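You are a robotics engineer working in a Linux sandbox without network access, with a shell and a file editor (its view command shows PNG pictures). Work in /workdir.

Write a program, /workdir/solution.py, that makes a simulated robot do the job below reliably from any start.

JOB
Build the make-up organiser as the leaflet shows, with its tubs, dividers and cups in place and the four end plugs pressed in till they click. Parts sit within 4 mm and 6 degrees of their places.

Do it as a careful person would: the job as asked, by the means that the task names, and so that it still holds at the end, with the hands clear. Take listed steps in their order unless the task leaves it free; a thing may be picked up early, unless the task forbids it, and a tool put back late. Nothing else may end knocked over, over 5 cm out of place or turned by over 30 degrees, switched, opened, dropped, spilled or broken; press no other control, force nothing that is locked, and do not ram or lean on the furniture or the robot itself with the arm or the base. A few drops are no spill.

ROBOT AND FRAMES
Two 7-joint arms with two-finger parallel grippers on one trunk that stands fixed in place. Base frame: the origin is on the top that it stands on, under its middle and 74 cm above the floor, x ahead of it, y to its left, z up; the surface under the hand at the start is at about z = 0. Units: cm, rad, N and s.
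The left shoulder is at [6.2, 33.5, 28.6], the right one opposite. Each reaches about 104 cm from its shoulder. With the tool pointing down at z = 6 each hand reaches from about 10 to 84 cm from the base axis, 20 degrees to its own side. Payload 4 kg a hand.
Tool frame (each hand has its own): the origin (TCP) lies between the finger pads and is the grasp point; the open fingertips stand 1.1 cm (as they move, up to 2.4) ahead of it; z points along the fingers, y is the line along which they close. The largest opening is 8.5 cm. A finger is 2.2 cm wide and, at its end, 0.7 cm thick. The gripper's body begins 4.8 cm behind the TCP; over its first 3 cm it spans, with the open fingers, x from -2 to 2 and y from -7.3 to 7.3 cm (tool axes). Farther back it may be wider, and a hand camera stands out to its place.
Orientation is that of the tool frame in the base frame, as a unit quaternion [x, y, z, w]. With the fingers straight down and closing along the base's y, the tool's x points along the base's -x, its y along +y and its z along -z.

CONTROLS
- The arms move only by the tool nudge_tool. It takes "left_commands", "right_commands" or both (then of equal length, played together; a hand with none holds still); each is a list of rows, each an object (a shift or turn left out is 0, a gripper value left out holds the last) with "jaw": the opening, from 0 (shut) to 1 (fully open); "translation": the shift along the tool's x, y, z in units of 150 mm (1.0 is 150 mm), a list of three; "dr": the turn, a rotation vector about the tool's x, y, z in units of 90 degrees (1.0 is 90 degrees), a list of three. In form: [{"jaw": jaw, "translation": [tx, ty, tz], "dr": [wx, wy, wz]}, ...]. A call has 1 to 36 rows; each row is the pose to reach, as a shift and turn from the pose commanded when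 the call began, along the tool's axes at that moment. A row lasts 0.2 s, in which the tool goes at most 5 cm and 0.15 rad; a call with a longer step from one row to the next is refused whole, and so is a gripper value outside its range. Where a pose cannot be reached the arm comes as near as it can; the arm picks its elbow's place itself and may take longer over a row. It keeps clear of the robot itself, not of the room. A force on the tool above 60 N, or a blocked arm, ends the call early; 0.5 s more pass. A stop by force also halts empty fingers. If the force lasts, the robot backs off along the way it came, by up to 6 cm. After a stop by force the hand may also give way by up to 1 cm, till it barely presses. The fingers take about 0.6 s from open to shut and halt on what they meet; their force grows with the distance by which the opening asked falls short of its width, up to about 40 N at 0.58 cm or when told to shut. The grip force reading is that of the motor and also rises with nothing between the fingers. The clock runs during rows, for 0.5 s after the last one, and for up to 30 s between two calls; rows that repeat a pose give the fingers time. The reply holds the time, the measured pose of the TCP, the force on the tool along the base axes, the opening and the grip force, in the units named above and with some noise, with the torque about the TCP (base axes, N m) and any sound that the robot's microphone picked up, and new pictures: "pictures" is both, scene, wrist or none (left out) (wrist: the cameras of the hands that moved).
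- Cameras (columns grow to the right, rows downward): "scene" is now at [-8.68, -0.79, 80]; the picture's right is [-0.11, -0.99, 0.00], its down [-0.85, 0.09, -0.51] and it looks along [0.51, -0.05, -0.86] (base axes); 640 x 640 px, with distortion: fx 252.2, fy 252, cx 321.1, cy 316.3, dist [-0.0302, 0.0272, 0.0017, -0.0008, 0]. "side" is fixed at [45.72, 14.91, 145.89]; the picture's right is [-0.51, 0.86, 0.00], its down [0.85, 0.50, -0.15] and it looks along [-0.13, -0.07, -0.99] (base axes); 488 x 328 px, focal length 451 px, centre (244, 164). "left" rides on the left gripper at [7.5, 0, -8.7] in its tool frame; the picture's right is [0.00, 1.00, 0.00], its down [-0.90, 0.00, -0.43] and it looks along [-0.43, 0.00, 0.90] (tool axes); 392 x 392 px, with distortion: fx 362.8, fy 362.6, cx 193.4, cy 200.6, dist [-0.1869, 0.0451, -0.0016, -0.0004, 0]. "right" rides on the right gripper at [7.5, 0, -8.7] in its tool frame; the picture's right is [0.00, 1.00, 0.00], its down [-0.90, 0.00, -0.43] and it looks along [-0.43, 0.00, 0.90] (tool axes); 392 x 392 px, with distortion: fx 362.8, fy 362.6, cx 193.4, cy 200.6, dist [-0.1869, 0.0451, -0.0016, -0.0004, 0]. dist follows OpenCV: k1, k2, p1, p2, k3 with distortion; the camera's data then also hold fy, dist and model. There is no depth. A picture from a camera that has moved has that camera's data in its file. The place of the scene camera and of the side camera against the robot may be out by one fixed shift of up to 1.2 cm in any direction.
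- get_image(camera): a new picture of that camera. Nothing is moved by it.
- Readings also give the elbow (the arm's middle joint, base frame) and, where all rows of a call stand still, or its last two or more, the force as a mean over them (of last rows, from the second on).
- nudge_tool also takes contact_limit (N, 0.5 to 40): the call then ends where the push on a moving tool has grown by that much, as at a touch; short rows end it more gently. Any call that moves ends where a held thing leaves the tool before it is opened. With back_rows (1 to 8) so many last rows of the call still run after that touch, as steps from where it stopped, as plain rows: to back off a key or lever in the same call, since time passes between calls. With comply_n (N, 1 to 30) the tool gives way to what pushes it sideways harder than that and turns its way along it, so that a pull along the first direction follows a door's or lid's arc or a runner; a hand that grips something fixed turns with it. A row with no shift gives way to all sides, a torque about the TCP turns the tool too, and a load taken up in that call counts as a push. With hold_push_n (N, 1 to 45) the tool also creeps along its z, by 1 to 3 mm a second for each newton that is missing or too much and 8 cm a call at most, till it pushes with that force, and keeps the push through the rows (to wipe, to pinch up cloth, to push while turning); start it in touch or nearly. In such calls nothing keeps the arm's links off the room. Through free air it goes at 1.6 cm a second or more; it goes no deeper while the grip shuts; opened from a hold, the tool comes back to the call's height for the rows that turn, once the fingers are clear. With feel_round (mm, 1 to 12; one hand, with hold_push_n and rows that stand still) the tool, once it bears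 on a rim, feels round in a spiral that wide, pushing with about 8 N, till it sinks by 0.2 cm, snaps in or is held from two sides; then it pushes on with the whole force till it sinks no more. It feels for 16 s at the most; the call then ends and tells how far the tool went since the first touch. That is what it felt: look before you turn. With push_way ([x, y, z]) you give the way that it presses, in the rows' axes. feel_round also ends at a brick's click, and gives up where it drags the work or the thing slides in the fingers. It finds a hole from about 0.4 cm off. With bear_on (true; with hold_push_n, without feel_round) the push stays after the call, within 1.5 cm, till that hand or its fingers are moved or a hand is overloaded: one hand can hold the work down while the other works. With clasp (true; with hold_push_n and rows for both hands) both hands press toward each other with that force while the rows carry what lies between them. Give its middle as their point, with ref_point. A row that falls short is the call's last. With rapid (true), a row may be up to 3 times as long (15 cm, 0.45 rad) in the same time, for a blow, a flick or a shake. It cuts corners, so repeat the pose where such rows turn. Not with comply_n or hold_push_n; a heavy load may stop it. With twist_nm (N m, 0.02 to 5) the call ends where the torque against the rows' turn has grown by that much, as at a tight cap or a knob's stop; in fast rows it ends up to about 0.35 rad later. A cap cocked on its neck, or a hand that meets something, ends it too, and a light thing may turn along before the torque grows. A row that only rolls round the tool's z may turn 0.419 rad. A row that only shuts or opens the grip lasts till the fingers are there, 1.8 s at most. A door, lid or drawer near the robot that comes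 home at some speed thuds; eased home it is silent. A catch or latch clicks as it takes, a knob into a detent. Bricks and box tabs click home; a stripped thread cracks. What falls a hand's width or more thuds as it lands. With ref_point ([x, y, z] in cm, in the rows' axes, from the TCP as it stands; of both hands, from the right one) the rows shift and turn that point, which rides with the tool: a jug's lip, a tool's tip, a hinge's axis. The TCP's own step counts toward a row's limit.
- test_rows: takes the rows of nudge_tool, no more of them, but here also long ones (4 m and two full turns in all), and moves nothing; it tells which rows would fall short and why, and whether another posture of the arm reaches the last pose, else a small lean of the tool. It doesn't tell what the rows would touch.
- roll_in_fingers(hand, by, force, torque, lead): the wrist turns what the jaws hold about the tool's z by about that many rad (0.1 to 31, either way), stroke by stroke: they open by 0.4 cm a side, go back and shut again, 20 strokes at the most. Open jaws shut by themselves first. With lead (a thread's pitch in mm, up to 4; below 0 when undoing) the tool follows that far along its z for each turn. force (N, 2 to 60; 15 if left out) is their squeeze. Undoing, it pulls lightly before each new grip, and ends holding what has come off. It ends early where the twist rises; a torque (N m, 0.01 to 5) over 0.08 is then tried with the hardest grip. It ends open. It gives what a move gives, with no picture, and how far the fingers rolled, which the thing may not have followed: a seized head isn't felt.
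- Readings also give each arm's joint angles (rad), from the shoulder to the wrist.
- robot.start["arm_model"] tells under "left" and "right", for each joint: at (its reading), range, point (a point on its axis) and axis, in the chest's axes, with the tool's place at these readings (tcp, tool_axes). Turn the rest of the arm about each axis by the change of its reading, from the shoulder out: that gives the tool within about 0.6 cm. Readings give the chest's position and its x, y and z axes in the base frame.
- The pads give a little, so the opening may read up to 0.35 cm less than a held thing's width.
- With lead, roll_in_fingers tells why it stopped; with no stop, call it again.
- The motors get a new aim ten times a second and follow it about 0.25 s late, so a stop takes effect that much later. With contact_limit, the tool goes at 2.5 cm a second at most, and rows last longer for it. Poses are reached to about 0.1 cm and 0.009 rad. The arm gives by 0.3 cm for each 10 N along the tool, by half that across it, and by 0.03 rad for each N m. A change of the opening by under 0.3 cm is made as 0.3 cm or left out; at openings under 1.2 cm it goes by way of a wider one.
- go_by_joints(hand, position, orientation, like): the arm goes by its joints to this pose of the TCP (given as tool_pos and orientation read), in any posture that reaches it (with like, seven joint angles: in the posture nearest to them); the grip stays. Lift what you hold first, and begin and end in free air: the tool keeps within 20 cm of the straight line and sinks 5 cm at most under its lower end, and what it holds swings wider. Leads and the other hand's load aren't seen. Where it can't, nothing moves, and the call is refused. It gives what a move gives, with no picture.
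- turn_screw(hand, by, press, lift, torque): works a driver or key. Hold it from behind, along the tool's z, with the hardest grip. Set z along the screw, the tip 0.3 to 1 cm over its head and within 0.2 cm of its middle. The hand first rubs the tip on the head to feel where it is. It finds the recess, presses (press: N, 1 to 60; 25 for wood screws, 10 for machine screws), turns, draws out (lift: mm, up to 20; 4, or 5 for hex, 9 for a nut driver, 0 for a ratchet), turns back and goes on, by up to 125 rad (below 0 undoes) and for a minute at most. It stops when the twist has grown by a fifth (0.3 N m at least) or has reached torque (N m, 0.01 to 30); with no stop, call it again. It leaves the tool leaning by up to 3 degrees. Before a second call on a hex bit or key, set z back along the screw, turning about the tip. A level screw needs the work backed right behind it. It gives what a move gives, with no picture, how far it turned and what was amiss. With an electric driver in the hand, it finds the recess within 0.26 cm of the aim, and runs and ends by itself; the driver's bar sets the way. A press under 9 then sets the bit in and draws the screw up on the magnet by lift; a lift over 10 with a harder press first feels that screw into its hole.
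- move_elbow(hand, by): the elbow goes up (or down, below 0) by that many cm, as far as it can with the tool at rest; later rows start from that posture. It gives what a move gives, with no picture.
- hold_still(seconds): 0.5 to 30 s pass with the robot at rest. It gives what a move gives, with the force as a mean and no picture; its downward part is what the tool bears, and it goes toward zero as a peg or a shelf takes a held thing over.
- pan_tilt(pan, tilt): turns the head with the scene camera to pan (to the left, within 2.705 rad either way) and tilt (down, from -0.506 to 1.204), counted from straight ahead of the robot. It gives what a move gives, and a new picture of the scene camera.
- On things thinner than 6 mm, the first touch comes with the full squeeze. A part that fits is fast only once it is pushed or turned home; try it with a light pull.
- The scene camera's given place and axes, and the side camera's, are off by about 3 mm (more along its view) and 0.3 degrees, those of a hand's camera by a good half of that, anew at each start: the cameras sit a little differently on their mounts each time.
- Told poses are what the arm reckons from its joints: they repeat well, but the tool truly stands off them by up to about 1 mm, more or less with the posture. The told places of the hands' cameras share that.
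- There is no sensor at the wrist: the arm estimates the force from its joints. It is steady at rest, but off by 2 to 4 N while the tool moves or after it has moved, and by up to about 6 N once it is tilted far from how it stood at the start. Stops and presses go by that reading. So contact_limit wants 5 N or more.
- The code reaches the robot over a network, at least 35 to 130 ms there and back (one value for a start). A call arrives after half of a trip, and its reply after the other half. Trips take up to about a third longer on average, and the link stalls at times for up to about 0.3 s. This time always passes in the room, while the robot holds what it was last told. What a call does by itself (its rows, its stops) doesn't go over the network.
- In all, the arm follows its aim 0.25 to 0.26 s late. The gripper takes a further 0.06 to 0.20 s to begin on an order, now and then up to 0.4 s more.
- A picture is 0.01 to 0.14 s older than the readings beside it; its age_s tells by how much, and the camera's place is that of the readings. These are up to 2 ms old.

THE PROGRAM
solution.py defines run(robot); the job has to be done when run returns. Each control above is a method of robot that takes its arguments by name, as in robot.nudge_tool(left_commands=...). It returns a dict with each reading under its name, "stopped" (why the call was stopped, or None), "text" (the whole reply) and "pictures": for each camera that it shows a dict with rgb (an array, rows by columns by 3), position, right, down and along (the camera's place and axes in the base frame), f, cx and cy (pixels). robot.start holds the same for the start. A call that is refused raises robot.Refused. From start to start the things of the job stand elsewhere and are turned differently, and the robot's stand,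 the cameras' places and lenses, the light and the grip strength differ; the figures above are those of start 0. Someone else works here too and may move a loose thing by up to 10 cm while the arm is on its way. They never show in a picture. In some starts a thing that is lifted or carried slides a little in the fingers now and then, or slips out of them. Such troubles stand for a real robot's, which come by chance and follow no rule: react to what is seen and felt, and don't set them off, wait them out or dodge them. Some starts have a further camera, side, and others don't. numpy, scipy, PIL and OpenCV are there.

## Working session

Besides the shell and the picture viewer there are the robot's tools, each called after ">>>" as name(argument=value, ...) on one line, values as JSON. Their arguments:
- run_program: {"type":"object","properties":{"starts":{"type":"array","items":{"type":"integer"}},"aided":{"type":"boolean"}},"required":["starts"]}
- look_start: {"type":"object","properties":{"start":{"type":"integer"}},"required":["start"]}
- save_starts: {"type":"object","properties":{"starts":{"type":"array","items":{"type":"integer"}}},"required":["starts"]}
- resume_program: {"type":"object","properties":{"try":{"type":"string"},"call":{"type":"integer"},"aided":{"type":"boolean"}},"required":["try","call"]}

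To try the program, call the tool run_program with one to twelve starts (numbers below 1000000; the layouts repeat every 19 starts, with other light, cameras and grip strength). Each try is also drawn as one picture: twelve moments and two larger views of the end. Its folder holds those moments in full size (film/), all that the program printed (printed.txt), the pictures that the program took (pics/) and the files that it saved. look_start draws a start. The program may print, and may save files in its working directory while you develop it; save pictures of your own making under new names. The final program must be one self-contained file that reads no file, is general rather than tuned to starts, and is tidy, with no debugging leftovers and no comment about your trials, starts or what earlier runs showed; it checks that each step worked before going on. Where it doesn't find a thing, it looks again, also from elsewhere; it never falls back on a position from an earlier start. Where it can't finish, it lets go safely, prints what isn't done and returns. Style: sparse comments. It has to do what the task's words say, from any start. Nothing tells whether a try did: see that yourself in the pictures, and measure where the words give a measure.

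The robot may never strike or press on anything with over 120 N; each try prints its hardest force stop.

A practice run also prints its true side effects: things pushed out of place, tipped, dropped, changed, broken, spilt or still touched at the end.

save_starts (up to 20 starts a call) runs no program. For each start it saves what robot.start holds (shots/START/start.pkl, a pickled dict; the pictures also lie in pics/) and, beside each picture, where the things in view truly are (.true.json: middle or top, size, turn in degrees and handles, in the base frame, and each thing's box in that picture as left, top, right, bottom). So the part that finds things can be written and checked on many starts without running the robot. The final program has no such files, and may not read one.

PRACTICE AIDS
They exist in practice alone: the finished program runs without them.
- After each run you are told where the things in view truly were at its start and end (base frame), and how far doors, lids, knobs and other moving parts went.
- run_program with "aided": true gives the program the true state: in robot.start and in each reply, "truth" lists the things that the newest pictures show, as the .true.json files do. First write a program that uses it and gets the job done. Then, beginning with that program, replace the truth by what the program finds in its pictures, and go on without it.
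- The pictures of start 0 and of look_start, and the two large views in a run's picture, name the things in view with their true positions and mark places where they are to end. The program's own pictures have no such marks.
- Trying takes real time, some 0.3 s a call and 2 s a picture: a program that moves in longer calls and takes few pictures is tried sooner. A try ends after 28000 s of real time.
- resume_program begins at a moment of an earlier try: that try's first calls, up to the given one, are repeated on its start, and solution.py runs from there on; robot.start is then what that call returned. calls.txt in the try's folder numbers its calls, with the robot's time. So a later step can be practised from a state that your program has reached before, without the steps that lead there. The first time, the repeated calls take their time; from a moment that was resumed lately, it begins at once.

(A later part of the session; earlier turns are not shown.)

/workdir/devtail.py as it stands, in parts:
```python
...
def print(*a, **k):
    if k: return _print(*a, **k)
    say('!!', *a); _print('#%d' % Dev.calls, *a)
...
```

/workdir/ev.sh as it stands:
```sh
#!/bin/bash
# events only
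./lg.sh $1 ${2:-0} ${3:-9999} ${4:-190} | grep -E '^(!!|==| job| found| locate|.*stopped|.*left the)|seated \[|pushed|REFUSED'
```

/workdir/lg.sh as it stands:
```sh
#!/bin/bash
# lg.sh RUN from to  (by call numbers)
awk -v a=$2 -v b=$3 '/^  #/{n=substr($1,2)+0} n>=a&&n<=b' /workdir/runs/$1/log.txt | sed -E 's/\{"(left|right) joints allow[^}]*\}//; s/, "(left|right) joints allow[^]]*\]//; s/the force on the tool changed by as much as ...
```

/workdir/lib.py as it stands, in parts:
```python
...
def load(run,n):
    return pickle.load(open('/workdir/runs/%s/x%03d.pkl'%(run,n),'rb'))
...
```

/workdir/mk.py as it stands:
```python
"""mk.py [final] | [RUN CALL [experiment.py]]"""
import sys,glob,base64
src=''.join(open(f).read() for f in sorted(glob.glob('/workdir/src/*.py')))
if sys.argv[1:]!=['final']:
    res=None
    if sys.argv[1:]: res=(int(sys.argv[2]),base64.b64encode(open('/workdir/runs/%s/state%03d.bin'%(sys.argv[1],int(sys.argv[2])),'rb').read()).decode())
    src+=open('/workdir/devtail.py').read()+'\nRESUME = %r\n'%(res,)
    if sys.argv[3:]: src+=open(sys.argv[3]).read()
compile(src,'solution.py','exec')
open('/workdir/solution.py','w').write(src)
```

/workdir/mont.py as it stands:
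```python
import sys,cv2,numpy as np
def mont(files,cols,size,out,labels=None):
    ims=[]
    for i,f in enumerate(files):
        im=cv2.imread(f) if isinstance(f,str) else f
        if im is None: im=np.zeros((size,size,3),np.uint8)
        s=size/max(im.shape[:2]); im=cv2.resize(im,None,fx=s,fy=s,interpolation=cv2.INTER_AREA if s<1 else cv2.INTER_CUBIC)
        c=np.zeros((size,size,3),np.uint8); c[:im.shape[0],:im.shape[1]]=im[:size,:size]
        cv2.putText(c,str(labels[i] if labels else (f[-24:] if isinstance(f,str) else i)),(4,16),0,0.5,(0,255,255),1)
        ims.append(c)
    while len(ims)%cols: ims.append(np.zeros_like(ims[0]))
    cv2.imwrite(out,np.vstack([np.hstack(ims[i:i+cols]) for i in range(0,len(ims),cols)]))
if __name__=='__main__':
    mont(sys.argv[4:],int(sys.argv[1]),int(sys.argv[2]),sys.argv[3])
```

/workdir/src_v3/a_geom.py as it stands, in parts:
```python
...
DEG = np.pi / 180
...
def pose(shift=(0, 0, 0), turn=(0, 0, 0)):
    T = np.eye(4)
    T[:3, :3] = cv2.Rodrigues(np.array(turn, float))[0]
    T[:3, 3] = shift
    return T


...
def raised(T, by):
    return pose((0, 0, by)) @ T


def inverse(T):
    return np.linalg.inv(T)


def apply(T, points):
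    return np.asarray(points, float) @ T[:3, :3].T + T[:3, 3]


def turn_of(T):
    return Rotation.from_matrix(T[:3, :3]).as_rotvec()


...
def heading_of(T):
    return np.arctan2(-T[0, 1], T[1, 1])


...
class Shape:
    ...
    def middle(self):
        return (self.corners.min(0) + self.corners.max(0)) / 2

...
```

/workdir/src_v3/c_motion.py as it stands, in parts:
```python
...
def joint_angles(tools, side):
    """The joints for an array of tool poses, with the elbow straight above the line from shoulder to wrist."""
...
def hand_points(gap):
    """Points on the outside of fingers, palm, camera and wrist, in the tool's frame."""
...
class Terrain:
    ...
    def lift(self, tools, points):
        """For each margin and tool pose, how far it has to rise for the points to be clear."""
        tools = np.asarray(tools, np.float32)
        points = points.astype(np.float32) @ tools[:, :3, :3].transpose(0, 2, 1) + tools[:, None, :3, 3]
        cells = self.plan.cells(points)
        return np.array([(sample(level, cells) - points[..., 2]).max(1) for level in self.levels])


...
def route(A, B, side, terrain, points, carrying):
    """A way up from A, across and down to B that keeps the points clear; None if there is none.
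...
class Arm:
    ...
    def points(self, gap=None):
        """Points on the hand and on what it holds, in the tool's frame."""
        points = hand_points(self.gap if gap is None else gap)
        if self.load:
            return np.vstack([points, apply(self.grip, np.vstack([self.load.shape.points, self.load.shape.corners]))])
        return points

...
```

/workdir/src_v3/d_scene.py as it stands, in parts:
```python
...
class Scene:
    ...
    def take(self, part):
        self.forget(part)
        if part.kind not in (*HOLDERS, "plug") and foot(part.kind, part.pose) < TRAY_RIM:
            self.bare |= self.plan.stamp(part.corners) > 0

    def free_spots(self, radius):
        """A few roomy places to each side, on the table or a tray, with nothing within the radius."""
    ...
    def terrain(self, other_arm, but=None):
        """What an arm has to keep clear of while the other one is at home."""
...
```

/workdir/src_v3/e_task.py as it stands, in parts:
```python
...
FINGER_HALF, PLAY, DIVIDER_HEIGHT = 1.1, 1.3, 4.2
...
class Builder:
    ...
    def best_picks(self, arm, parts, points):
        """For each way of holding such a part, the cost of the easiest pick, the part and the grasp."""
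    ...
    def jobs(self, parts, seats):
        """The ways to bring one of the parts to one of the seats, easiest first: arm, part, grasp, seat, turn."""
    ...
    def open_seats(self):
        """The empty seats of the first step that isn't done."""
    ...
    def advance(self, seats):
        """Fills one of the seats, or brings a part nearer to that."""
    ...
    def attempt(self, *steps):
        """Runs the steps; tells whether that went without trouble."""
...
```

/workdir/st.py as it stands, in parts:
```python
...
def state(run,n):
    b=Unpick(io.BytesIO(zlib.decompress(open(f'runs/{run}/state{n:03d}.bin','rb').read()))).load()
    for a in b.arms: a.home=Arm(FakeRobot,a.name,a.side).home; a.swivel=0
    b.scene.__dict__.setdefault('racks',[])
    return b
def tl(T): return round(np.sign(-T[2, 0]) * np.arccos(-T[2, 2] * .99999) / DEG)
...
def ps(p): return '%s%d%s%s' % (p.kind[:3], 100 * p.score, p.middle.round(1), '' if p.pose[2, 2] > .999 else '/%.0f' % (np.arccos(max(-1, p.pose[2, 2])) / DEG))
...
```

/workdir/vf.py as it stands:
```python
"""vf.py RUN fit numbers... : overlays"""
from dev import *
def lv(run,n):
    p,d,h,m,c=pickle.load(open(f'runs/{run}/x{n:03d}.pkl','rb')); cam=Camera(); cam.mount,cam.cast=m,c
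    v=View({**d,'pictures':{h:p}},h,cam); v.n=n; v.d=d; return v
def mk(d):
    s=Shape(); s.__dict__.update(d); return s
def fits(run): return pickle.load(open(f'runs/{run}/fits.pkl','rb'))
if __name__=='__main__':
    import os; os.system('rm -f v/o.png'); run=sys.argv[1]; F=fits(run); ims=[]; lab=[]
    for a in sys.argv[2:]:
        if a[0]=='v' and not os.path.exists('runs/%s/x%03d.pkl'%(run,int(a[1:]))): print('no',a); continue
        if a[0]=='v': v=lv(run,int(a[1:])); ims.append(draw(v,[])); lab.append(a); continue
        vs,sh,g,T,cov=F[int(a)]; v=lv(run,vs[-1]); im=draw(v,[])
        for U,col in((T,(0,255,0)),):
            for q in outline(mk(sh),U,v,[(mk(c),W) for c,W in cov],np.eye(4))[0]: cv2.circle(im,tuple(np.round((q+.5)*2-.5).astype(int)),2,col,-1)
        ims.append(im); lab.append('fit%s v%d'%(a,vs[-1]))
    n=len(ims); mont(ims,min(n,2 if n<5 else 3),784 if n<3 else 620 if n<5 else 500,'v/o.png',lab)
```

```bash
cd /workdir && cat > a_.py <<'EOF'
from dev import *
for s in (1,7,11,12,13,14,15,16,17,18):
    E=pickle.load(open(f'runs/015_start{s}/errs.pkl','rb'))
    for i,(n,h,a,p,at,ok,o,q) in enumerate(E):
        if not ok and not o:
            k=i-1
            while 'hold_push_n' in E[k][6]: k-=1
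            print(s,n,h,'pushes',i-1-k,'touch',E[k][4][:3,3],'aim',a[:3,3],'err',(at-p)[:3,3],'rot',(turn_of(inverse(p)@at)/DEG).round(1),'tilt',round(np.arccos(-p[2,2]*.9999)/DEG))
EOF
python a_.py; python vf.py 015_start17 v200 v201
```

```text
1 287 right pushes 0 touch [34.16 17.99 23.42] aim [34.16 18.01 23.45] err [-0.06 -0.2  -0.86] rot [ 0.1  0.7 -0.2] tilt 15
1 309 left pushes 2 touch [34.04 18.52 24.39] aim [34.17 18.46 23.72] err [-0.16  0.12 -1.47] rot [ 0.3 -0.9 -0. ] tilt 1
1 340 left pushes 2 touch [44.47 19.35 24.36] aim [44.71 19.27 23.71] err [-0.24  0.05 -1.87] rot [ 1.1 -0.  -0. ] tilt 1
1 376 left pushes 1 touch [46.2  -0.13 24.33] aim [46.18 -0.16 23.74] err [-0.02  0.15 -0.86] rot [-0.4  0.3  0.2] tilt 1
1 405 right pushes 1 touch [35.81 -1.01 24.34] aim [35.83 -0.91 23.8 ] err [-0.1  -0.11 -1.19] rot [-0.4 -0.1  0. ] tilt 1
7 269 left pushes 3 touch [29.56 19.63 24.43] aim [29.73 19.5  23.76] err [-0.16  0.16 -1.88] rot [-0.9 -0.1 -0.3] tilt 1
7 301 left pushes 2 touch [39.8  18.18 24.41] aim [40.09 18.06 23.77] err [-0.34  0.18 -1.68] rot [-0.8  0.1  0. ] tilt 1
7 331 right pushes 2 touch [26.64  0.27 24.43] aim [26.73  0.47 23.77] err [-0.12 -0.28 -1.76] rot [-0.5  0.4  0. ] tilt 1
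11 203 left pushes 1 touch [23.73  8.24 24.43] aim [23.82  8.19 23.81] err [-0.13  0.16 -0.82] rot [ 0.6 -0.1 -0. ] tilt 1
11 233 right pushes 1 touch [17.59 -0.43 24.04] aim [17.6  -0.29 23.73] err [-0.08 -0.16 -0.99] rot [-0.7  0.3  0. ] tilt 1
11 265 left pushes 2 touch [ 33.58 -11.62  24.44] aim [ 33.7  -11.93  23.73] err [-0.2   0.32 -2.24] rot [ 1.1  0.2 -0.1] tilt 1
11 296 right pushes 2 touch [39.61 -2.95 24.36] aim [39.78 -2.68 23.72] err [-0.22 -0.32 -1.89] rot [1.2 0.5 0.3] tilt 1
12 302 right pushes 1 touch [39.75 10.73 24.44] aim [39.91 10.75 23.82] err [-0.11 -0.13 -1.1 ] rot [-0.5  0.4 -0.1] tilt 1
12 333 left pushes 1 touch [40.22  0.03 24.33] aim [40.32 -0.07 23.77] err [-0.09  0.14 -1.12] rot [ 0.4 -0.1 -0. ] tilt 1
12 363 right pushes 1 touch [20.24  9.78 24.3 ] aim [20.24  9.93 23.79] err [-0.03 -0.2  -1.04] rot [-0.5  0.   0.2] tilt 1
12 394 left pushes 1 touch [20.67 -0.95 24.33] aim [20.75 -1.06 23.78] err [-0.09  0.18 -0.94] rot [ 0.7 -0.3  0.2] tilt 1
13 165 right pushes 0 touch [48.33 17.9  18.  ] aim [48.34 17.91 17.99] err [-0.07 -0.03 -0.82] rot [-0.1  0.1  0. ] tilt 16
13 243 right pushes 0 touch [37.8  16.46 23.45] aim [37.81 16.47 23.42] err [-0.05 -0.13 -0.82] rot [-0.5  0.4  0.1] tilt 14
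13 262 left pushes 1 touch [37.83 16.95 24.39] aim [37.88 16.93 23.81] err [-0.16  0.05 -0.94] rot [ 0.  -0.1 -0.1] tilt 1
13 322 right pushes 0 touch [47.85 17.8  24.78] aim [47.67 17.94 24.65] err [ 2.26 50.81 -6.28] rot [ -21.8   -4.2 -154.7] tilt 2
13 391 left pushes 2 touch [40.32 -2.74 24.43] aim [40.37 -2.97 23.74] err [-0.12  0.22 -1.87] rot [-0.9  0.   0.1] tilt 1
13 500 left pushes 1 touch [50.78 -1.29 24.35] aim [50.91 -1.34 23.81] err [-0.12  0.11 -1.14] rot [ 0.6  0.2 -0. ] tilt 1
13 533 right pushes 2 touch [48.26 18.42 24.74] aim [48.39 18.66 24.04] err [-0.14 -0.24 -2.39] rot [ 0.8 -0.8  0.5] tilt 15
14 311 left pushes 2 touch [44.09 26.58 24.4 ] aim [44.36 26.52 23.78] err [-0.22  0.07 -1.9 ] rot [ 0.3 -0.6 -0.3] tilt 1
14 341 left pushes 1 touch [54.35 23.39 24.4 ] aim [54.43 23.44 23.81] err [-0.21 -0.07 -1.  ] rot [ 0.6  0.1 -0.2] tilt 1
14 441 right pushes 2 touch [48.62  4.74 24.39] aim [48.86  4.84 23.75] err [-0.26 -0.16 -2.26] rot [-0.9  0.5  0. ] tilt 1
15 268 left pushes 2 touch [27.38 16.1  24.47] aim [27.54 15.95 23.8 ] err [-0.19  0.17 -1.44] rot [-0.5 -0.  -0.2] tilt 1
15 310 right pushes 0 touch [38.35 15.87 23.51] aim [38.35 15.87 23.5 ] err [-0.11 -0.16 -0.86] rot [0.1 0.5 0.1] tilt 15
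15 344 left pushes 1 touch [38.04 -3.38 24.36] aim [38.11 -3.46 23.79] err [-0.11  0.14 -1.21] rot [ 0.4 -0.1  0.3] tilt 1
16 223 right pushes 2 touch [41.24  6.64 24.48] aim [41.4   6.93 23.76] err [-0.13 -0.34 -2.1 ] rot [-1.3 -0.2  0.2] tilt 1
16 253 right pushes 2 touch [48.62 -0.89 24.41] aim [48.74 -0.75 23.78] err [-0.12 -0.13 -2.08] rot [1.1 0.1 0.1] tilt 1
16 284 left pushes 1 touch [27.16 -7.15 24.33] aim [27.17 -7.29 23.79] err [-0.04  0.2  -0.86] rot [0.4 0.3 0.3] tilt 1
16 316 left pushes 1 touch [ 34.65 -14.64  24.32] aim [ 34.7  -14.81  23.76] err [-0.07  0.21 -1.45] rot [ 0.5 -0.1  0.1] tilt 1
18 231 right pushes 2 touch [25.66 15.44 24.52] aim [25.71 15.76 23.85] err [-0.09 -0.38 -2.2 ] rot [-1.5  0.1  0.1] tilt 1
18 262 right pushes 2 touch [38.28 -2.91 24.53] aim [38.46 -2.77 23.86] err [-0.14 -0.06 -1.88] rot [-0.6 -0.7 -0.2] tilt 1
18 295 left pushes 2 touch [43.05  6.35 24.46] aim [43.28  6.2  23.79] err [-0.29  0.19 -2.04] rot [0.9 0.7 0.4] tilt 1
```

View /workdir/v/o.png

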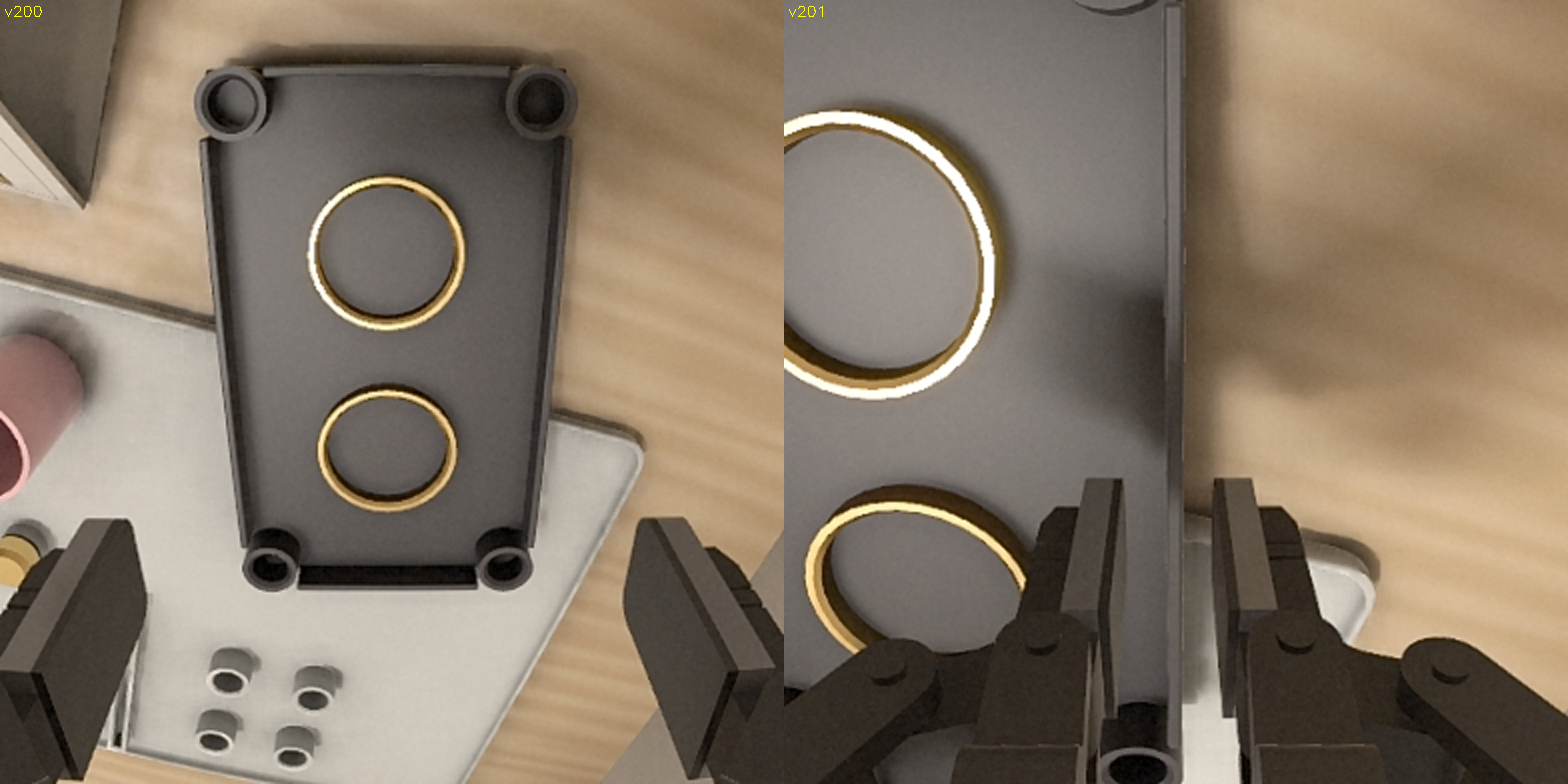

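```bash
cd /workdir && ./ev.sh 015_start7 0 20 200 | head -8; ./ev.sh 015_start7 331 362 200; echo; ./ev.sh 015_start14 0 60 220;  ./ev.sh 015_start14 341 456 200 | grep -v locate; echo;  ./ev.sh 015_start15 268 360 200
```

```text
== recover after call 6
 found v7-19 on None: 20 DOUBT plu54[33.6 -3.3 1.2]/90 plu45[33.7 -3.2 1.2]/180 plu45[33.7 -3.4 1.2] plu42[33.9 -3.3 1.2]/68 MISSING ['plug']
!! Trouble: the right arm was held up: out of reach.
== recover after call 331
 found v334-347 on None: DOUBT MISSING []
== plug after call 347
!! Trouble: no plug can be brought to its place.
== recover after call 347
 found v349-361 on None: DOUBT MISSING []
== plug after call 361
!! Trouble: no plug can be brought to its place.
== recover after call 361

== recover after call 6
 found v7-19 on None: 21 DOUBT MISSING []
== tub after call 19
 job left tub82[30.9 48.8 2.5] tilt 15 in part 15
 locate [.01 . . ] [30.92 48.75 .53] .84
 locate [-. -. -.01] [30.92 48.75 .52] .8
 pushed [-.11 -.14 .01]
 seated [-.02 .07 .03] .79
== tub after call 32
 job right tub72[28.6 -36.3 2.5] tilt 15 in part 15
 locate [-.04 .35 -.01] [28.53 -35.9 .49] .73
 locate [-. -.02 -.01] [28.53 -35.92 .49] .75
 #40 158/269s r n34 at [43.03 -4.34 8.04] F [. -1. 1.] gap .00 q3 .0 {'row 26: the held thing left the tool; the commanded pose is now the measured one'}
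!! Trouble: the part slipped out of the fingers.
== recover after call 40
 found v42-55 on None: 19 DOUBT MISSING []
== tub after call 55
 job right tub76[40.2 -5.4 2. ] tilt 15 in part 15
 locate [-.56 -.43 -.03] [39.67 -5.81 -. ] .59
 locate [.34 .34 .5 ] [40.02 -5.47 .5 ] .58
!! Trouble: the left arm was held up: out of reach.
== recover after call 341
 found v343-356 on None: DOUBT MISSING []
== plug after call 356
 job left plu65[42.2 3.5 1.3] tilt 35 in part 35
 pushed [.07 .02 .67]
 pushed [.09 -.02 .64]
 seated [.08 .03 .65] .36
 seated [-.27 -.01 .17] .28
!! Trouble: the plug doesn't sit in its place.
== recover after call 379
 found v381-393 on None: DOUBT MISSING ['plug']
 found v395-400 on ringed shelf: DOUBT plu46[38.3 7.2 20.6]/5 plu28[37.7 7. 20.2]/172 plu26[38.3 7.4 19.9]/90 plu24[38.2 6.6 19.8]/68 MISSING ['plug']
 found v401-404 on ringed shelf: plu62[38.3 7.3 21.3]/177 DOUBT MISSING []
== plug after call 404
 job left plu62[38.3 7.3 21.3]/177 tilt 42 in part -135
 found v418-423 on None: plu55[45.2 -17.3 1.8]/90 DOUBT MISSING []
== plug after call 423
 job right plu55[45.2 -17.3 1.8]/90 tilt 0 in part 90
 pushed [-.03 .06 .5 ]
 seated [-.07 -.01 .6 ] .82
!! Trouble: the right arm was held up: out of reach.
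== recover after call 441
 found v443-455 on None: DOUBT MISSING []
== plug after call 455
!! Trouble: no plug can be brought to its place.
== recover after call 455

!! Trouble: the left arm was held up: out of reach.
== recover after call 268
 found v270-282 on None: DOUBT MISSING []
== plug after call 282
 job left plu73[22.1 30.7 1.8] tilt 25 in part 25
 locate [. -.03 -.01] [22.14 30.65 .5 ] .88
 locate [-. . .] [22.14 30.65 .51] .32
!! Trouble: the plug isn't where it was.
== recover after call 285
 found v287-300 on None: plu78[25.1 34.5 1.8] DOUBT MISSING []
== plug after call 300
 job right plu75[26.7 -13.2 1.8] tilt 15 in part 15
 locate [.05 -.05 -. ] [26.73 -13.25 .51] .85
 locate [-.01 -.02 .03] [26.71 -13.27 .54] .85
 pushed [.12 .17 .58]
!! Trouble: the right arm was held up: out of reach.
== recover after call 310
 found v312-324 on None: DOUBT MISSING []
== plug after call 329
 job left plu66[35.2 -9.9 1.8] tilt 25 in part 25
 locate [-.01 -.04 -. ] [35.15 -9.93 .49] .64
 locate [.01 -. .01] [35.16 -9.93 .5 ] .64
 pushed [.03 -.07 .4 ]
 seated [-.06 -. .49] .82
!! Trouble: the left arm was held up: out of reach.
== recover after call 344
 found v346-359 on None: DOUBT MISSING []
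== plug after call 359
!! Trouble: no plug can be brought to its place.
== recover after call 359
```

```bash
cd /workdir && cat > a_.py <<'EOF'
from st import *
pts=hand_points(2.5+PLAY)
for run,n in (('015_start7',347),('015_start14',455),('015_start15',359)):
    b=state(run,n); b.in_a_row=0
    p=[q for q in b.scene.loose if q.kind=='plug']; print(run,[ps(q) for q in b.scene.loose],'base',b.scene.built[0].pose[:3,3],round(heading_of(b.scene.built[0].pose)/DEG),'local',apply(inverse(b.scene.built[0].pose),p[0].middle), 'axis',p[0].pose[:3,2])
    for arm in b.arms:
        print(arm.name,[(round(c,1),tl(p[0].pose@g),tl(g)) for c,_,g in b.best_picks(arm,p,pts)])
    print([s[:3,3] for s in b.scene.free_spots(2.2)])
EOF
python a_.py; ./lg.sh 015_start14 356 380 170 | grep -v "^ grip"
```

```text
015_start7 ['cup75[48.4 30.2  3.5]', 'cup73[ 44.3 -10.8   3.5]', 'plu57[33.7 -3.3  1.2]/90'] base [33.13  9.23  0.  ] 82 local [-12.32  -2.24   1.21] axis [ 0.16  0.99 -0.  ]
left []
right []
[array([49.6,  1.6,  0. ]), array([17.2, -9.8,  0. ]), array([15., 13.,  0.]), array([ 43.2, -27.2,   0.5]), array([16.4, 23. ,  0. ]), array([ 15.6, -19.8,   0. ])]
015_start14 ['cup74[46.8 33.6  3.5]', 'cup67[47.6 -3.1  3.1]', 'plu67[46.4 27.8  1.7]'] base [46.32 15.71 -0.  ] 73 local [11.63  3.43  1.65] axis [-0.  0.  1.]
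left []
right []
[array([25.,  7.,  0.]), array([33.2, -5. ,  0. ]), array([27.2, 16.8,  0. ]), array([19.4, -3.2,  0. ]), array([17.6, 13.8,  0. ]), array([ 44.6, -17.2,   0.5])]
015_start15 ['cup77[44.4 23.7  3.1]', 'cup71[ 42.7 -11.5   3.5]', 'plu78[25.1 34.5  1.8]'] base [32.71  6.41  0.01] 90 local [28.1   7.44  1.77] axis [ 0. -0.  1.]
left []
right []
[array([15.,  4.,  0.]), array([ 40.6, -25.6,   0.5]), array([15. , 21.4,  0. ]), array([ 53.8, -21. ,   0. ]), array([39.2, 40.4,  0.5]), array([ 25. , -34.2,   0.5])]
 #356 1217/1709s r n10 at [29.99 -22.98 35.02] F [2. 2. 1.] gap 8.52 q3 -.1 
 fit93 measure_seated v[346, 347] d [. .02 -1.06] r [.2 .6 . ] s .81 at [38.4 7.8 17.95]
 fit94 measure_seated v[346, 354] d [-.05 .07 -.88] r [.1 -.1 -. ] s .50 at [48.49 4.74 18.12]
 fit95 measure_stack v[346, 345] d [.04 .04 -. ] r [. . .] s .81 at [46.38 15.63 16.8 ]
 found v343-356 on None: DOUBT MISSING []
== plug after call 356
 job left plu65[42.2 3.5 1.3] tilt 35 in part 35
 #357 1224/1715s r n24 at [44.96 -43.03 32.05] F [1. 2. -.] gap 8.52 q3 .4 
 #358 1225/1716s go_by r n0 at [45.01 -43.03 32.02] F [3. 2. .] gap 8.52 q3 .0 
 #359 1233/1722s l n34 at [40.09 -.66 13.45] F [1. -1. -1.] gap 8.52 q3 -.4 
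 locate [.33 .61 .02] [42.49 4.11 .02] .8
 #360 1237/1730s l n17 at [41.92 2.95 6.26] F [2. -1. -2.] gap 3.83 q3 -.4 
 locate [-.01 -.01 .02] [42.48 4.1 .04] .63
 #361 1239/1735s l n7 {lim8} at [41.89 2.94 3.9 ] F [2. -2. -2.] gap 3.83 q3 -.4 
 #362 1240/1738s l n3 at [41.9 2.94 3.91] F [2. -2. -1.] gap 2.48 q3 -.4 
 #363 1242/1740s l n4 at [41.93 2.92 6.09] F [2. -2. -2.] gap 2.48 q3 -.4 
 #364 1250/1755s l n36 at [39.35 7.41 25.07] F [2. . -3.] gap 2.48 q3 -.0 
 #365 1253/1759s l n15 at [38.46 9.11 25.27] F [. -1. -2.] gap 2.48 q3 .1 
 fit96 check_grip v[365] d [-.1 .17 -.01] r [-. -.3 -. ] s -.05 at [38.59 7.74 21.46]
 fit97 measure_stack v[365] d [.04 .04 -. ] r [. -. -.5] s .78 at [46.42 15.67 16.8 ]
 #366 1257/1765s l n19 {lim10} at [38.55 9.2 23.58] F [-. -. 1.] gap 2.48 q3 .1 {"row 15: touch"}
 #367 1258/1770s l n5 {'hold_push_n': 10} at [38.53 9.21 23.54] F [. . 10.] gap 2.48 q3 .1 
 pushed [.07 .02 .67]
 #368 1260/1773s l n6 at [38.44 9.16 24.76] F [1. 1. -1.] gap 2.48 q3 .1 
 fit98 check_grip v[368] d [.13 -.01 .02] r [-.1 -.1 .1] s -.04 at [38.39 7.98 20.8 ]
 fit99 measure_stack v[368] d [-.03 -.01 . ] r [. . .3] s .79 at [46.39 15.65 16.8 ]
 #369 1263/1778s l n18 {lim10} at [38.55 9.09 23.56] F [1. -. .] gap 2.48 q3 .1 {"row 13: touch"}
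 #370 1265/1782s l n5 {'hold_push_n': 10} at [38.55 9.12 23.51] F [-. -1. 11.] gap 2.48 q3 .1 
 pushed [.09 -.02 .64]
 #371 1267/1787s l n3 at [38.56 9.13 23.51] F [. -. -1.] gap 3.83 q3 .1 
 #372 1268/1789s l n2 at [38.43 9.16 24.21] F [-1. -1. -1.] gap 3.83 q3 .1 
 #373 1269/1792s l n6 at [38.36 8.08 27.97] F [-. -. -1.] gap 8.52 q3 .1 
 fit100 measure_stack v[373] d [.01 .04 . ] r [-. . .] s .78 at [46.39 15.69 16.8 ]
 fit101 measure_seated v[373] d [-.01 .08 .65] r [. .1 -. ] s .36 at [38.43 7.98 19.65]
 seated [.08 .03 .65] .36
 #374 1277/1798s l n35 at [41.01 7.91 27.25] F [2. -1. -2.] gap 8.52 q3 -.4 
 #375 1283/1803s l n27 at [42.89 7.9 26.81] F [. -1. -2.] gap 8.52 q3 -.9 
 #376 1290/1807s l n30 at [44.85 39.76 31.51] F [. -1. -3.] gap 8.52 q3 -.2 
 #377 1292/1808s l n7 at [44.97 42.97 32.04] F [2. -1. -.] gap 8.52 q3 -.1 
 #378 1296/1811s l n17 at [34.01 7.91 26.92] F [1. -1. -.] gap 8.52 q3 -.5 
 #379 1301/1815s l n22 at [38.38 3.46 26.95] F [1. -1. -2.] gap 8.52 q3 -.2 
 fit102 measure_stack v[373, 375, 378, 379] d [. -.02 . ] r [. . .2] s .78 at [46.39 15.67 16.8 ]
 fit103 measure_seated v[373, 375, 378, 379] d [-.07 -.26 .17] r [-.3 .1 -. ] s .28 at [38.38 7.58 19.17]
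 seated [-.27 -.01 .17] .28
!! Trouble: the plug doesn't sit in its place.
== recover after call 379
 #380 1306/1819s l n20 at [44.92 43.01 32.01] F [1. -. -2.] gap 8.52 q3 -.1 
```

```bash
cd /workdir && ./lg.sh 015_start14 28 43 190; ls runs/015_start14/film | head -20
```

```text
 #28 125/210s l n28 {lim10} at [43.83 12.94 5.16] F [-. 2. -3.] gap .29 q3 .0 {"row 28: touch"}
 #29 126/213s l n5 {'hold_push_n': 10} at [43.84 12.93 5.14] F [-1. 4. 10.] gap .29 q3 .0 
 pushed [-.11 -.14 .01]
 #30 128/214s l n3 at [43.83 12.94 5.15] F [1. 1. -2.] gap 1.60 q3 .0 
 #31 130/215s l n4 at [43.8 12.87 7.64] F [. . -2.] gap 1.60 q3 .0 
 #32 132/217s l n8 at [43.96 9.59 13.6 ] F [1. 1. -2.] gap 8.52 q3 .0 
 fit3 measure_stack v[32] d [-.02 -.06 -.01] r [. -. .1] s .79 at [43.55 5.45 -.01]
 fit4 measure_seated v[32] d [-.07 -.02 .03] r [.1 -.3 -.1] s .79 at [43.47 9.52 .82]
 seated [-.02 .07 .03] .79
== tub after call 32
 #33 136/221s l n15 at [45.03 43.04 31.74] F [1. -. -2.] gap 8.52 q3 .2 
 #34 140/225s r n19 at [44.13 -2.15 17.08] F [. . 1.] gap 8.52 q3 .0 
 fit5 measure_stack v[34] d [.01 -.05 -. ] r [. -. -.2] s .77 at [43.56 5.4 -. ]
 job right tub72[28.6 -36.3 2.5] tilt 15 in part 15
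 #35 145/229s r n17 at [29.02 -36.29 13.66] F [-1. 1. .] gap 8.52 q3 .2 
 locate [-.04 .35 -.01] [28.53 -35.9 .49] .73
 #36 148/232s r n8 at [28.63 -39.41 8.27] F [2. . .] gap 1.56 q3 .2 
 locate [-. -.02 -.01] [28.53 -35.92 .49] .75
 #37 150/234s r n10 {lim8} at [28.67 -39.39 4.85] F [2. 1. 2.] gap 1.56 q3 .2 
 #38 152/236s r n3 at [28.66 -39.38 4.84] F [2. 1. 2.] gap .29 q3 .2 
 #39 153/238s r n4 at [28.63 -39.34 7.07] F [1. -. .] gap .29 q3 .2 
 #40 158/269s r n34 at [43.03 -4.34 8.04] F [. -1. 1.] gap .00 q3 .0 {'row 26: the held thing left the tool; the commanded pose is now the measured one'}
!! Trouble: the part slipped out of the fingers.
== recover after call 40
 #41 163/275s r n19 at [44.97 -42.99 32.01] F [1. . -1.] gap .00 q3 .2 
 #42 169/280s l n26 at [29.96 40.96 34.99] F [1. -1. -2.] gap 8.52 q3 -.2 
 #43 172/283s l n10 at [48.05 42.02 35. ] F [. -. -2.] gap 8.52 q3 -.1 
00_0s.png
01_47s.png
02_125s.png
03_179s.png
04_289s.png
05_402s.png
06_628s.png
07_879s.png
08_1089s.png
09_1277s.png
10_1591s.png
11_1772s.png
```

View /workdir/runs/015_start14/film.png

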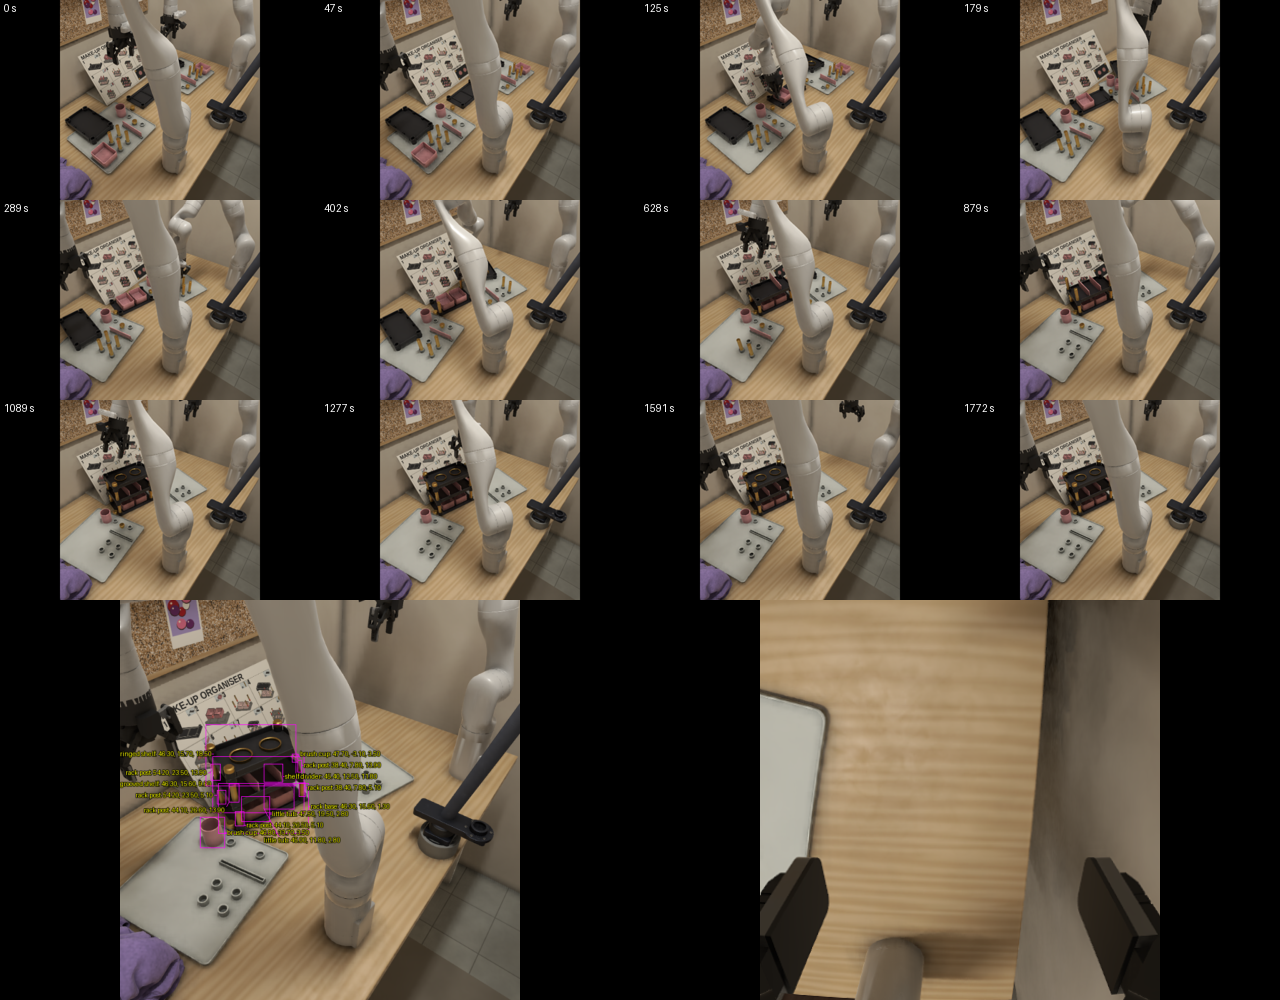

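```bash
cd /workdir && cat > a_.py <<'EOF'
from st import *
run='015_start14'
b=state(run,32); E={e[0]:e for e in pickle.load(open(f'runs/{run}/errs.pkl','rb'))}
arm=b.arms[1]; part=[p for p in b.scene.loose if p.kind=='tub'][0]
print([ps(p) for p in b.scene.loose if p.middle[1]<0])
part.pose[:3,3]=[28.53,-35.92,.49]; b.scene.take(part); arm.load=part; arm.grip=inverse(E[38][4])@part.pose; arm.gap=.29
A,Bp=E[40][2],E[40][3]
ter=b.terrain(arm)
path=route(A,Bp,-1,ter,arm.points(),True)
print(len(path))
for i,T in enumerate(path): print(i+1,T[:3,3],round(heading_of(T)/DEG),'tub',apply(T@arm.grip,part.shape.middle),ter.lift([T],arm.points())[:,0],joint_angles([T],-1)[0])
EOF
python a_.py; python - <<'EOF'
import cv2,numpy as np
a=[cv2.imread(f'/workdir/runs/015_start14/film/{n}.png') for n in ('02_125s','03_179s')]
print(a[0].shape); cv2.imwrite('/workdir/v/o.png',np.hstack(a))
EOF
```

```text
['rin73[ 53.4 -29.5   1.9]', 'tub72[ 28.6 -36.3   2.5]', 'cup69[ 47.7 -16.7   3.5]', 'plu74[ 27.1 -13.9   1.7]', 'pos72[ 32.  -29.7   4.7]', 'pos70[ 26.8 -24.4   4.8]', 'pos67[ 32.4 -24.9   4.8]', 'plu67[ 41.1 -11.4   1.8]', 'pos65[ 26.4 -29.2   4.7]', 'div57[ 30.  -18.9   2.6]']
(400, 640, 3)Traceback (most recent call last):
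  File "/workdir/a_.py", line 7, in <module>
    A,Bp=E[40][2],E[40][3]
         ~^^^^
KeyError: 40
```

View /workdir/v/o.png

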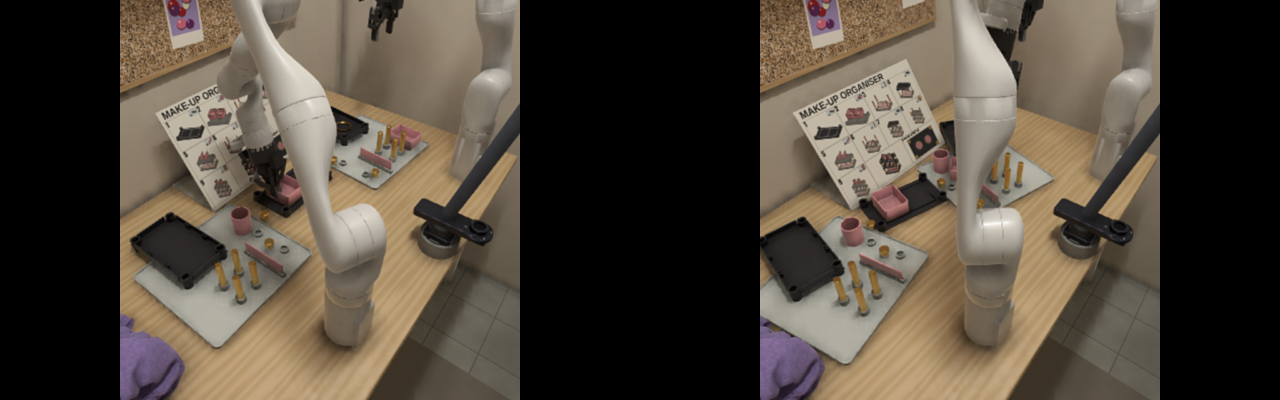

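```bash
cd /workdir && cat > a_.py <<'EOF'
from st import *
run='015_start14'
b=state(run,32); E={e[0]:e for e in pickle.load(open(f'runs/{run}/errs.pkl','rb'))}
seats=b.open_seats(); part=[p for p in b.scene.loose if p.kind=='tub'][0]
arm,part,g,seat,turn=b.jobs([part],seats)[0]
part.pose[:3,3]=[28.53,-35.92,.49]; b.scene.take(part); arm.load=part; arm.grip=inverse(E[38][4])@part.pose; arm.gap=.29
A=E[39][3]; Bp=raised(seat.pose@turn@inverse(arm.grip),seat.depth+1.2)
ter=b.terrain(arm)
path=route(A,Bp,-1,ter,arm.points(),True)
print(len(path))
for i,T in enumerate(path): print(i+1,T[:3,3],round(heading_of(T)/DEG),'tub',apply(T@arm.grip,part.shape.middle),ter.lift([T],arm.points())[:,0].round(1))
d=pickle.load(open(f'runs/{run}/x036.pkl','rb'))[1]; print([k for k in d])
EOF
python a_.py; grep -n "^ *4[01] \|^4[01]" runs/015_start14/calls.txt | cut -c1-300; ls runs/015_start14 | grep -v -E '^(x|state)'
```

```text
32
1 [ 28.64 -39.4    9.  ] 175 tub [ 28.51 -35.95   6.62] [-4.  -3.6 -3.   5.3]
2 [ 28.64 -39.4   10.94] 175 tub [ 28.51 -35.95   8.56] [-6.  -5.6 -5.   3.3]
3 [ 28.7  -39.24  13.94] 175 tub [ 28.57 -35.79  11.56] [-9.  -8.7 -8.   0.6]
4 [ 28.9  -38.76  14.19] 175 tub [ 28.76 -35.31  11.82] [-9.2 -9.  -0.6  0.3]
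5 [ 29.23 -37.96  14.2 ] 175 tub [ 29.09 -34.51  11.82] [-7.9 -0.9 -0.3  0.3]
6 [ 29.69 -36.84  14.2 ] 176 tub [ 29.54 -33.39  11.82] [-1.1 -0.7 -0.3  0.3]
7 [ 30.28 -35.4   14.21] 176 tub [ 30.12 -31.95  11.83] [-0.9 -0.7 -0.3  0.3]
8 [ 30.99 -33.67  14.22] 176 tub [ 30.82 -30.23  11.83] [-1.1 -0.9 -0.3  0.3]
9 [ 31.71 -31.95  14.22] 176 tub [ 31.51 -28.5   11.83] [-0.9 -0.7 -0.3  0.3]
10 [ 32.42 -30.22  14.22] 176 tub [ 32.21 -26.78  11.83] [-1.1 -0.7 -0.3  0.3]
11 [ 33.13 -28.49  14.22] 177 tub [ 32.91 -25.05  11.83] [-1.1 -0.9 -0.5  0.3]
12 [ 33.84 -26.77  13.98] 177 tub [ 33.6  -23.33  11.59] [-2.9 -2.5 -0.3  0.6]
13 [ 34.55 -25.04  13.98] 177 tub [ 34.3  -21.6   11.59] [-0.9 -0.7 -0.3  0.6]
14 [ 35.26 -23.32  13.97] 177 tub [ 35.   -19.88  11.58] [-5.  -0.7 -0.3  0.5]
15 [ 35.97 -21.59  13.97] 178 tub [ 35.69 -18.15  11.58] [-5.  -4.8 -4.5  0.3]
16 [ 36.68 -19.86  10.97] 178 tub [ 36.39 -16.43   8.58] [-2.  -1.6 -1.2 -0.6]
17 [ 37.39 -18.14  10.06] 178 tub [ 37.09 -14.7    7.68] [-2.6 -0.9 -0.3  0.3]
18 [ 38.11 -16.41  10.06] 178 tub [ 37.78 -12.98   7.67] [-3.1 -2.6 -2.   0.1]
19 [ 38.82 -14.69   8.34] 179 tub [ 38.48 -11.25   5.95] [-3.2 -1.2 -0.5  3.6]
20 [ 39.53 -12.96   8.09] 179 tub [39.18 -9.53  5.71] [-2.7 -0.9 -0.3  0.5]
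21 [ 40.24 -11.23   8.09] 179 tub [39.87 -7.81  5.71] [-0.9 -0.7 -0.3  0.5]
22 [40.95 -9.51  8.09] 179 tub [40.57 -6.08  5.71] [-2.3 -1.  -0.3  0.3]
23 [41.66 -7.78  8.09] 180 tub [41.27 -4.36  5.71] [-2.6 -1.  -0.7  0.3]
24 [42.37 -6.05  7.96] 180 tub [41.96 -2.63  5.57] [-1.1 -0.7 -0.3  0.3]
25 [42.96 -4.62  7.96] 180 tub [42.55 -1.2   5.57] [-0.9 -0.7 -0.3  0.3]
26 [43.43 -3.5   7.96] -180 tub [43.   -0.08  5.57] [-0.9 -0.7 -0.3  2.2]
27 [43.75 -2.7  10.11] -180 tub [43.32  0.72  7.72] [-3.3 -3.  -2.4  0.3]
28 [43.95 -2.22 10.11] -180 tub [43.51  1.2   7.72] [-4.4 -4.1 -0.3  0.3]
29 [44.02 -2.06 10.11] -180 tub [43.58  1.36  7.72] [-4.6 -4.1 -0.3  0.3]
30 [44.02 -2.06  9.09] -180 tub [43.58  1.36  6.7 ] [-3.6 -3.1  0.7  1.3]
31 [44.02 -2.06  7.87] -180 tub [43.58  1.36  5.48] [-2.4 -1.9  1.9  2.5]
32 [44.02 -2.06  6.86] -180 tub [43.58  1.36  4.47] [-1.4 -0.9  2.9  3.6]
['stopped', 'text', 't', 'left_tool_pos', 'left_orientation', 'left_ft_force', 'left_mean force', 'left_ft_torque', 'left_finger_gap', 'left_finger_force', 'left_joint angles', 'left_elbow', 'right_tool_pos', 'right_orientation', 'right_ft_force', 'right_mean force', 'right_ft_torque', 'right_finger_gap', 'right_finger_force', 'right_joint angles', 'right_elbow', "right joints allow a turn about the tool's z of", 'chest position', 'chest axes', 'truth']
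40:40 158.5 s nudge_tool
41:41 162.9 s nudge_tool
400:400 1385.5 s nudge_tool
401:401 1396.4 s nudge_tool
402:402 1403.1 s nudge_tool
403:403 1405.5 s nudge_tool
404:404 1410.5 s nudge_tool
405:405 1430.9 s nudge_tool
406:406 1432.7 s nudge_tool
407:407 1435.9 s nudge_tool
408:408 1440.8 s nudge_tool
409:409 1442.3 s nudge_tool
410:410 1443.7 s nudge_tool
411:411 1451.5 s nudge_tool
412:412 1455.4 s nudge_tool
413:413 1458.0 s nudge_tool
414:414 1459.4 s nudge_tool
415:415 1460.7 s nudge_tool
416:416 1466.6 s nudge_tool
417:417 1470.0 s go_by_joints
418:418 1473.6 s nudge_tool
419:419 1480.3 s nudge_tool
calls.txt
errs.pkl
film
film.png
fits.pkl
log.txt
pics
printed.txt
solution.py
```

```bash
cd /workdir && cat > ex3.py <<'EOF'

def experiment(b):
    b.attempt(lambda: b.advance(b.open_seats()))
EOF
python mk.py 015_start14 32 ex3.py
```

```text
(no output)
```

>>> resume_program(try="015_start14", call=32, aided=true)

```text
start 14: the program ran to its end; ended at 160 s after 8 calls; force stops 0; side effects: mr tub1 is still touched; picture: runs/016_start14/film.png
truly, at the start (base frame, cm): rack base middle [43.5, 5.5, 1.3], turned -90.0 degrees; grooved shelf middle [50.8, 41.5, 2.0], turned -179.0 degrees; ringed shelf middle [53.4, -29.4, 2.0], turned -9.0 degrees; rack post middle [28.2, 37.3, 4.8], turned -90.0 degrees; rack post middle [28.2, 42.1, 4.8], turned -90.0 degrees; rack post middle [33.8, 37.3, 4.8], turned -90.0 degrees; rack post middle [33.8, 42.1, 4.8], turned -90.0 degrees; little tub middle [31.0, 48.7, 2.5], turned -90.0 degrees; brush cup middle [43.6, 26.4, 3.5], turned -17.0 degrees; shelf divider middle [31.0, 31.5, 2.6], turned -90.0 degrees; rack post middle [26.8, -24.4, 4.8], turned -95.0 degrees; rack post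 middle [26.4, -29.1, 4.8], turned -95.0 degrees; rack post middle [32.4, -24.8, 4.8], turned -95.0 degrees; rack post middle [32.0, -29.6, 4.8], turned -95.0 degrees; little tub middle [28.6, -35.9, 2.5], turned -95.0 degrees; brush cup middle [47.7, -16.6, 3.5], turned 169.0 degrees
truly, at the end (base frame, cm): rack base middle [46.9, 16.0, 1.3], turned -103.0 degrees; grooved shelf middle [51.7, 45.7, 2.0], turned 168.0 degrees; ringed shelf middle [51.4, -19.9, 2.0], turned -37.0 degrees; rack post middle [29.4, 42.2, 4.8], turned -82.0 degrees; rack post middle [28.7, 46.9, 4.8], turned -82.0 degrees; rack post middle [34.9, 43.0, 4.8], turned -82.0 degrees; rack post middle [34.3, 47.7, 4.8], turned -82.0 degrees; little tub middle [47.9, 20.0, 2.8], turned -103.0 degrees; brush cup middle [46.1, 33.4, 3.5], turned -10.0 degrees; shelf divider middle [32.9, 37.0, 2.6], turned -82.0 degrees; rack post middle [26.7, -6.3, 4.8], turned -108.0 degrees; rack post middle [25.3, -10.9, 4.8], turned -105.0 degrees; rack post middle [32.1, -7.9, 4.8], turned -108.0 degrees; rack post middle [30.7, -12.5, 4.8], turned -96.0 degrees; little tub middle [42.4, -2.7, 4.6], turned -50.0 degrees; brush cup middle [50.2, -2.3, 3.5], turned 139.0 degrees
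#40 Trouble: the part slipped out of the fingers.
#40 calls 40 real 58 s
```

```bash
cd /workdir && ls runs/016_start14/film; ./lg.sh 016_start14 39 41; python - <<'EOF'
import cv2,numpy as np,glob
fs=sorted(glob.glob('/workdir/runs/016_start14/film/*.png'))[-4:]
a=[cv2.resize(cv2.imread(f)[60:260,230:470],None,fx=2.5,fy=2.5,interpolation=cv2.INTER_CUBIC) for f in fs]
cv2.imwrite('/workdir/v/o.png',np.vstack([np.hstack(a[:2]),np.hstack(a[2:])]))
EOF
```

```text
00_0s.png
01_20s.png
02_28s.png
03_39s.png
04_53s.png
05_63s.png
06_95s.png
07_108s.png
08_125s.png
09_140s.png
10_150s.png
11_160s.png
 #39 153/19s r n4 at [28.59 -39.41 7.05] F [1. -. .] gap .29 q3 .2 
 #40 160/58s r n34 at [43.87 -1.87 10.83] F [. . 1.] gap .00 q3 .0 {'row 30: the held thing left the tool; the commanded pose is now the measured one'}
!! Trouble: the part slipped out of the fingers.
!! calls 40 real 58 s
```

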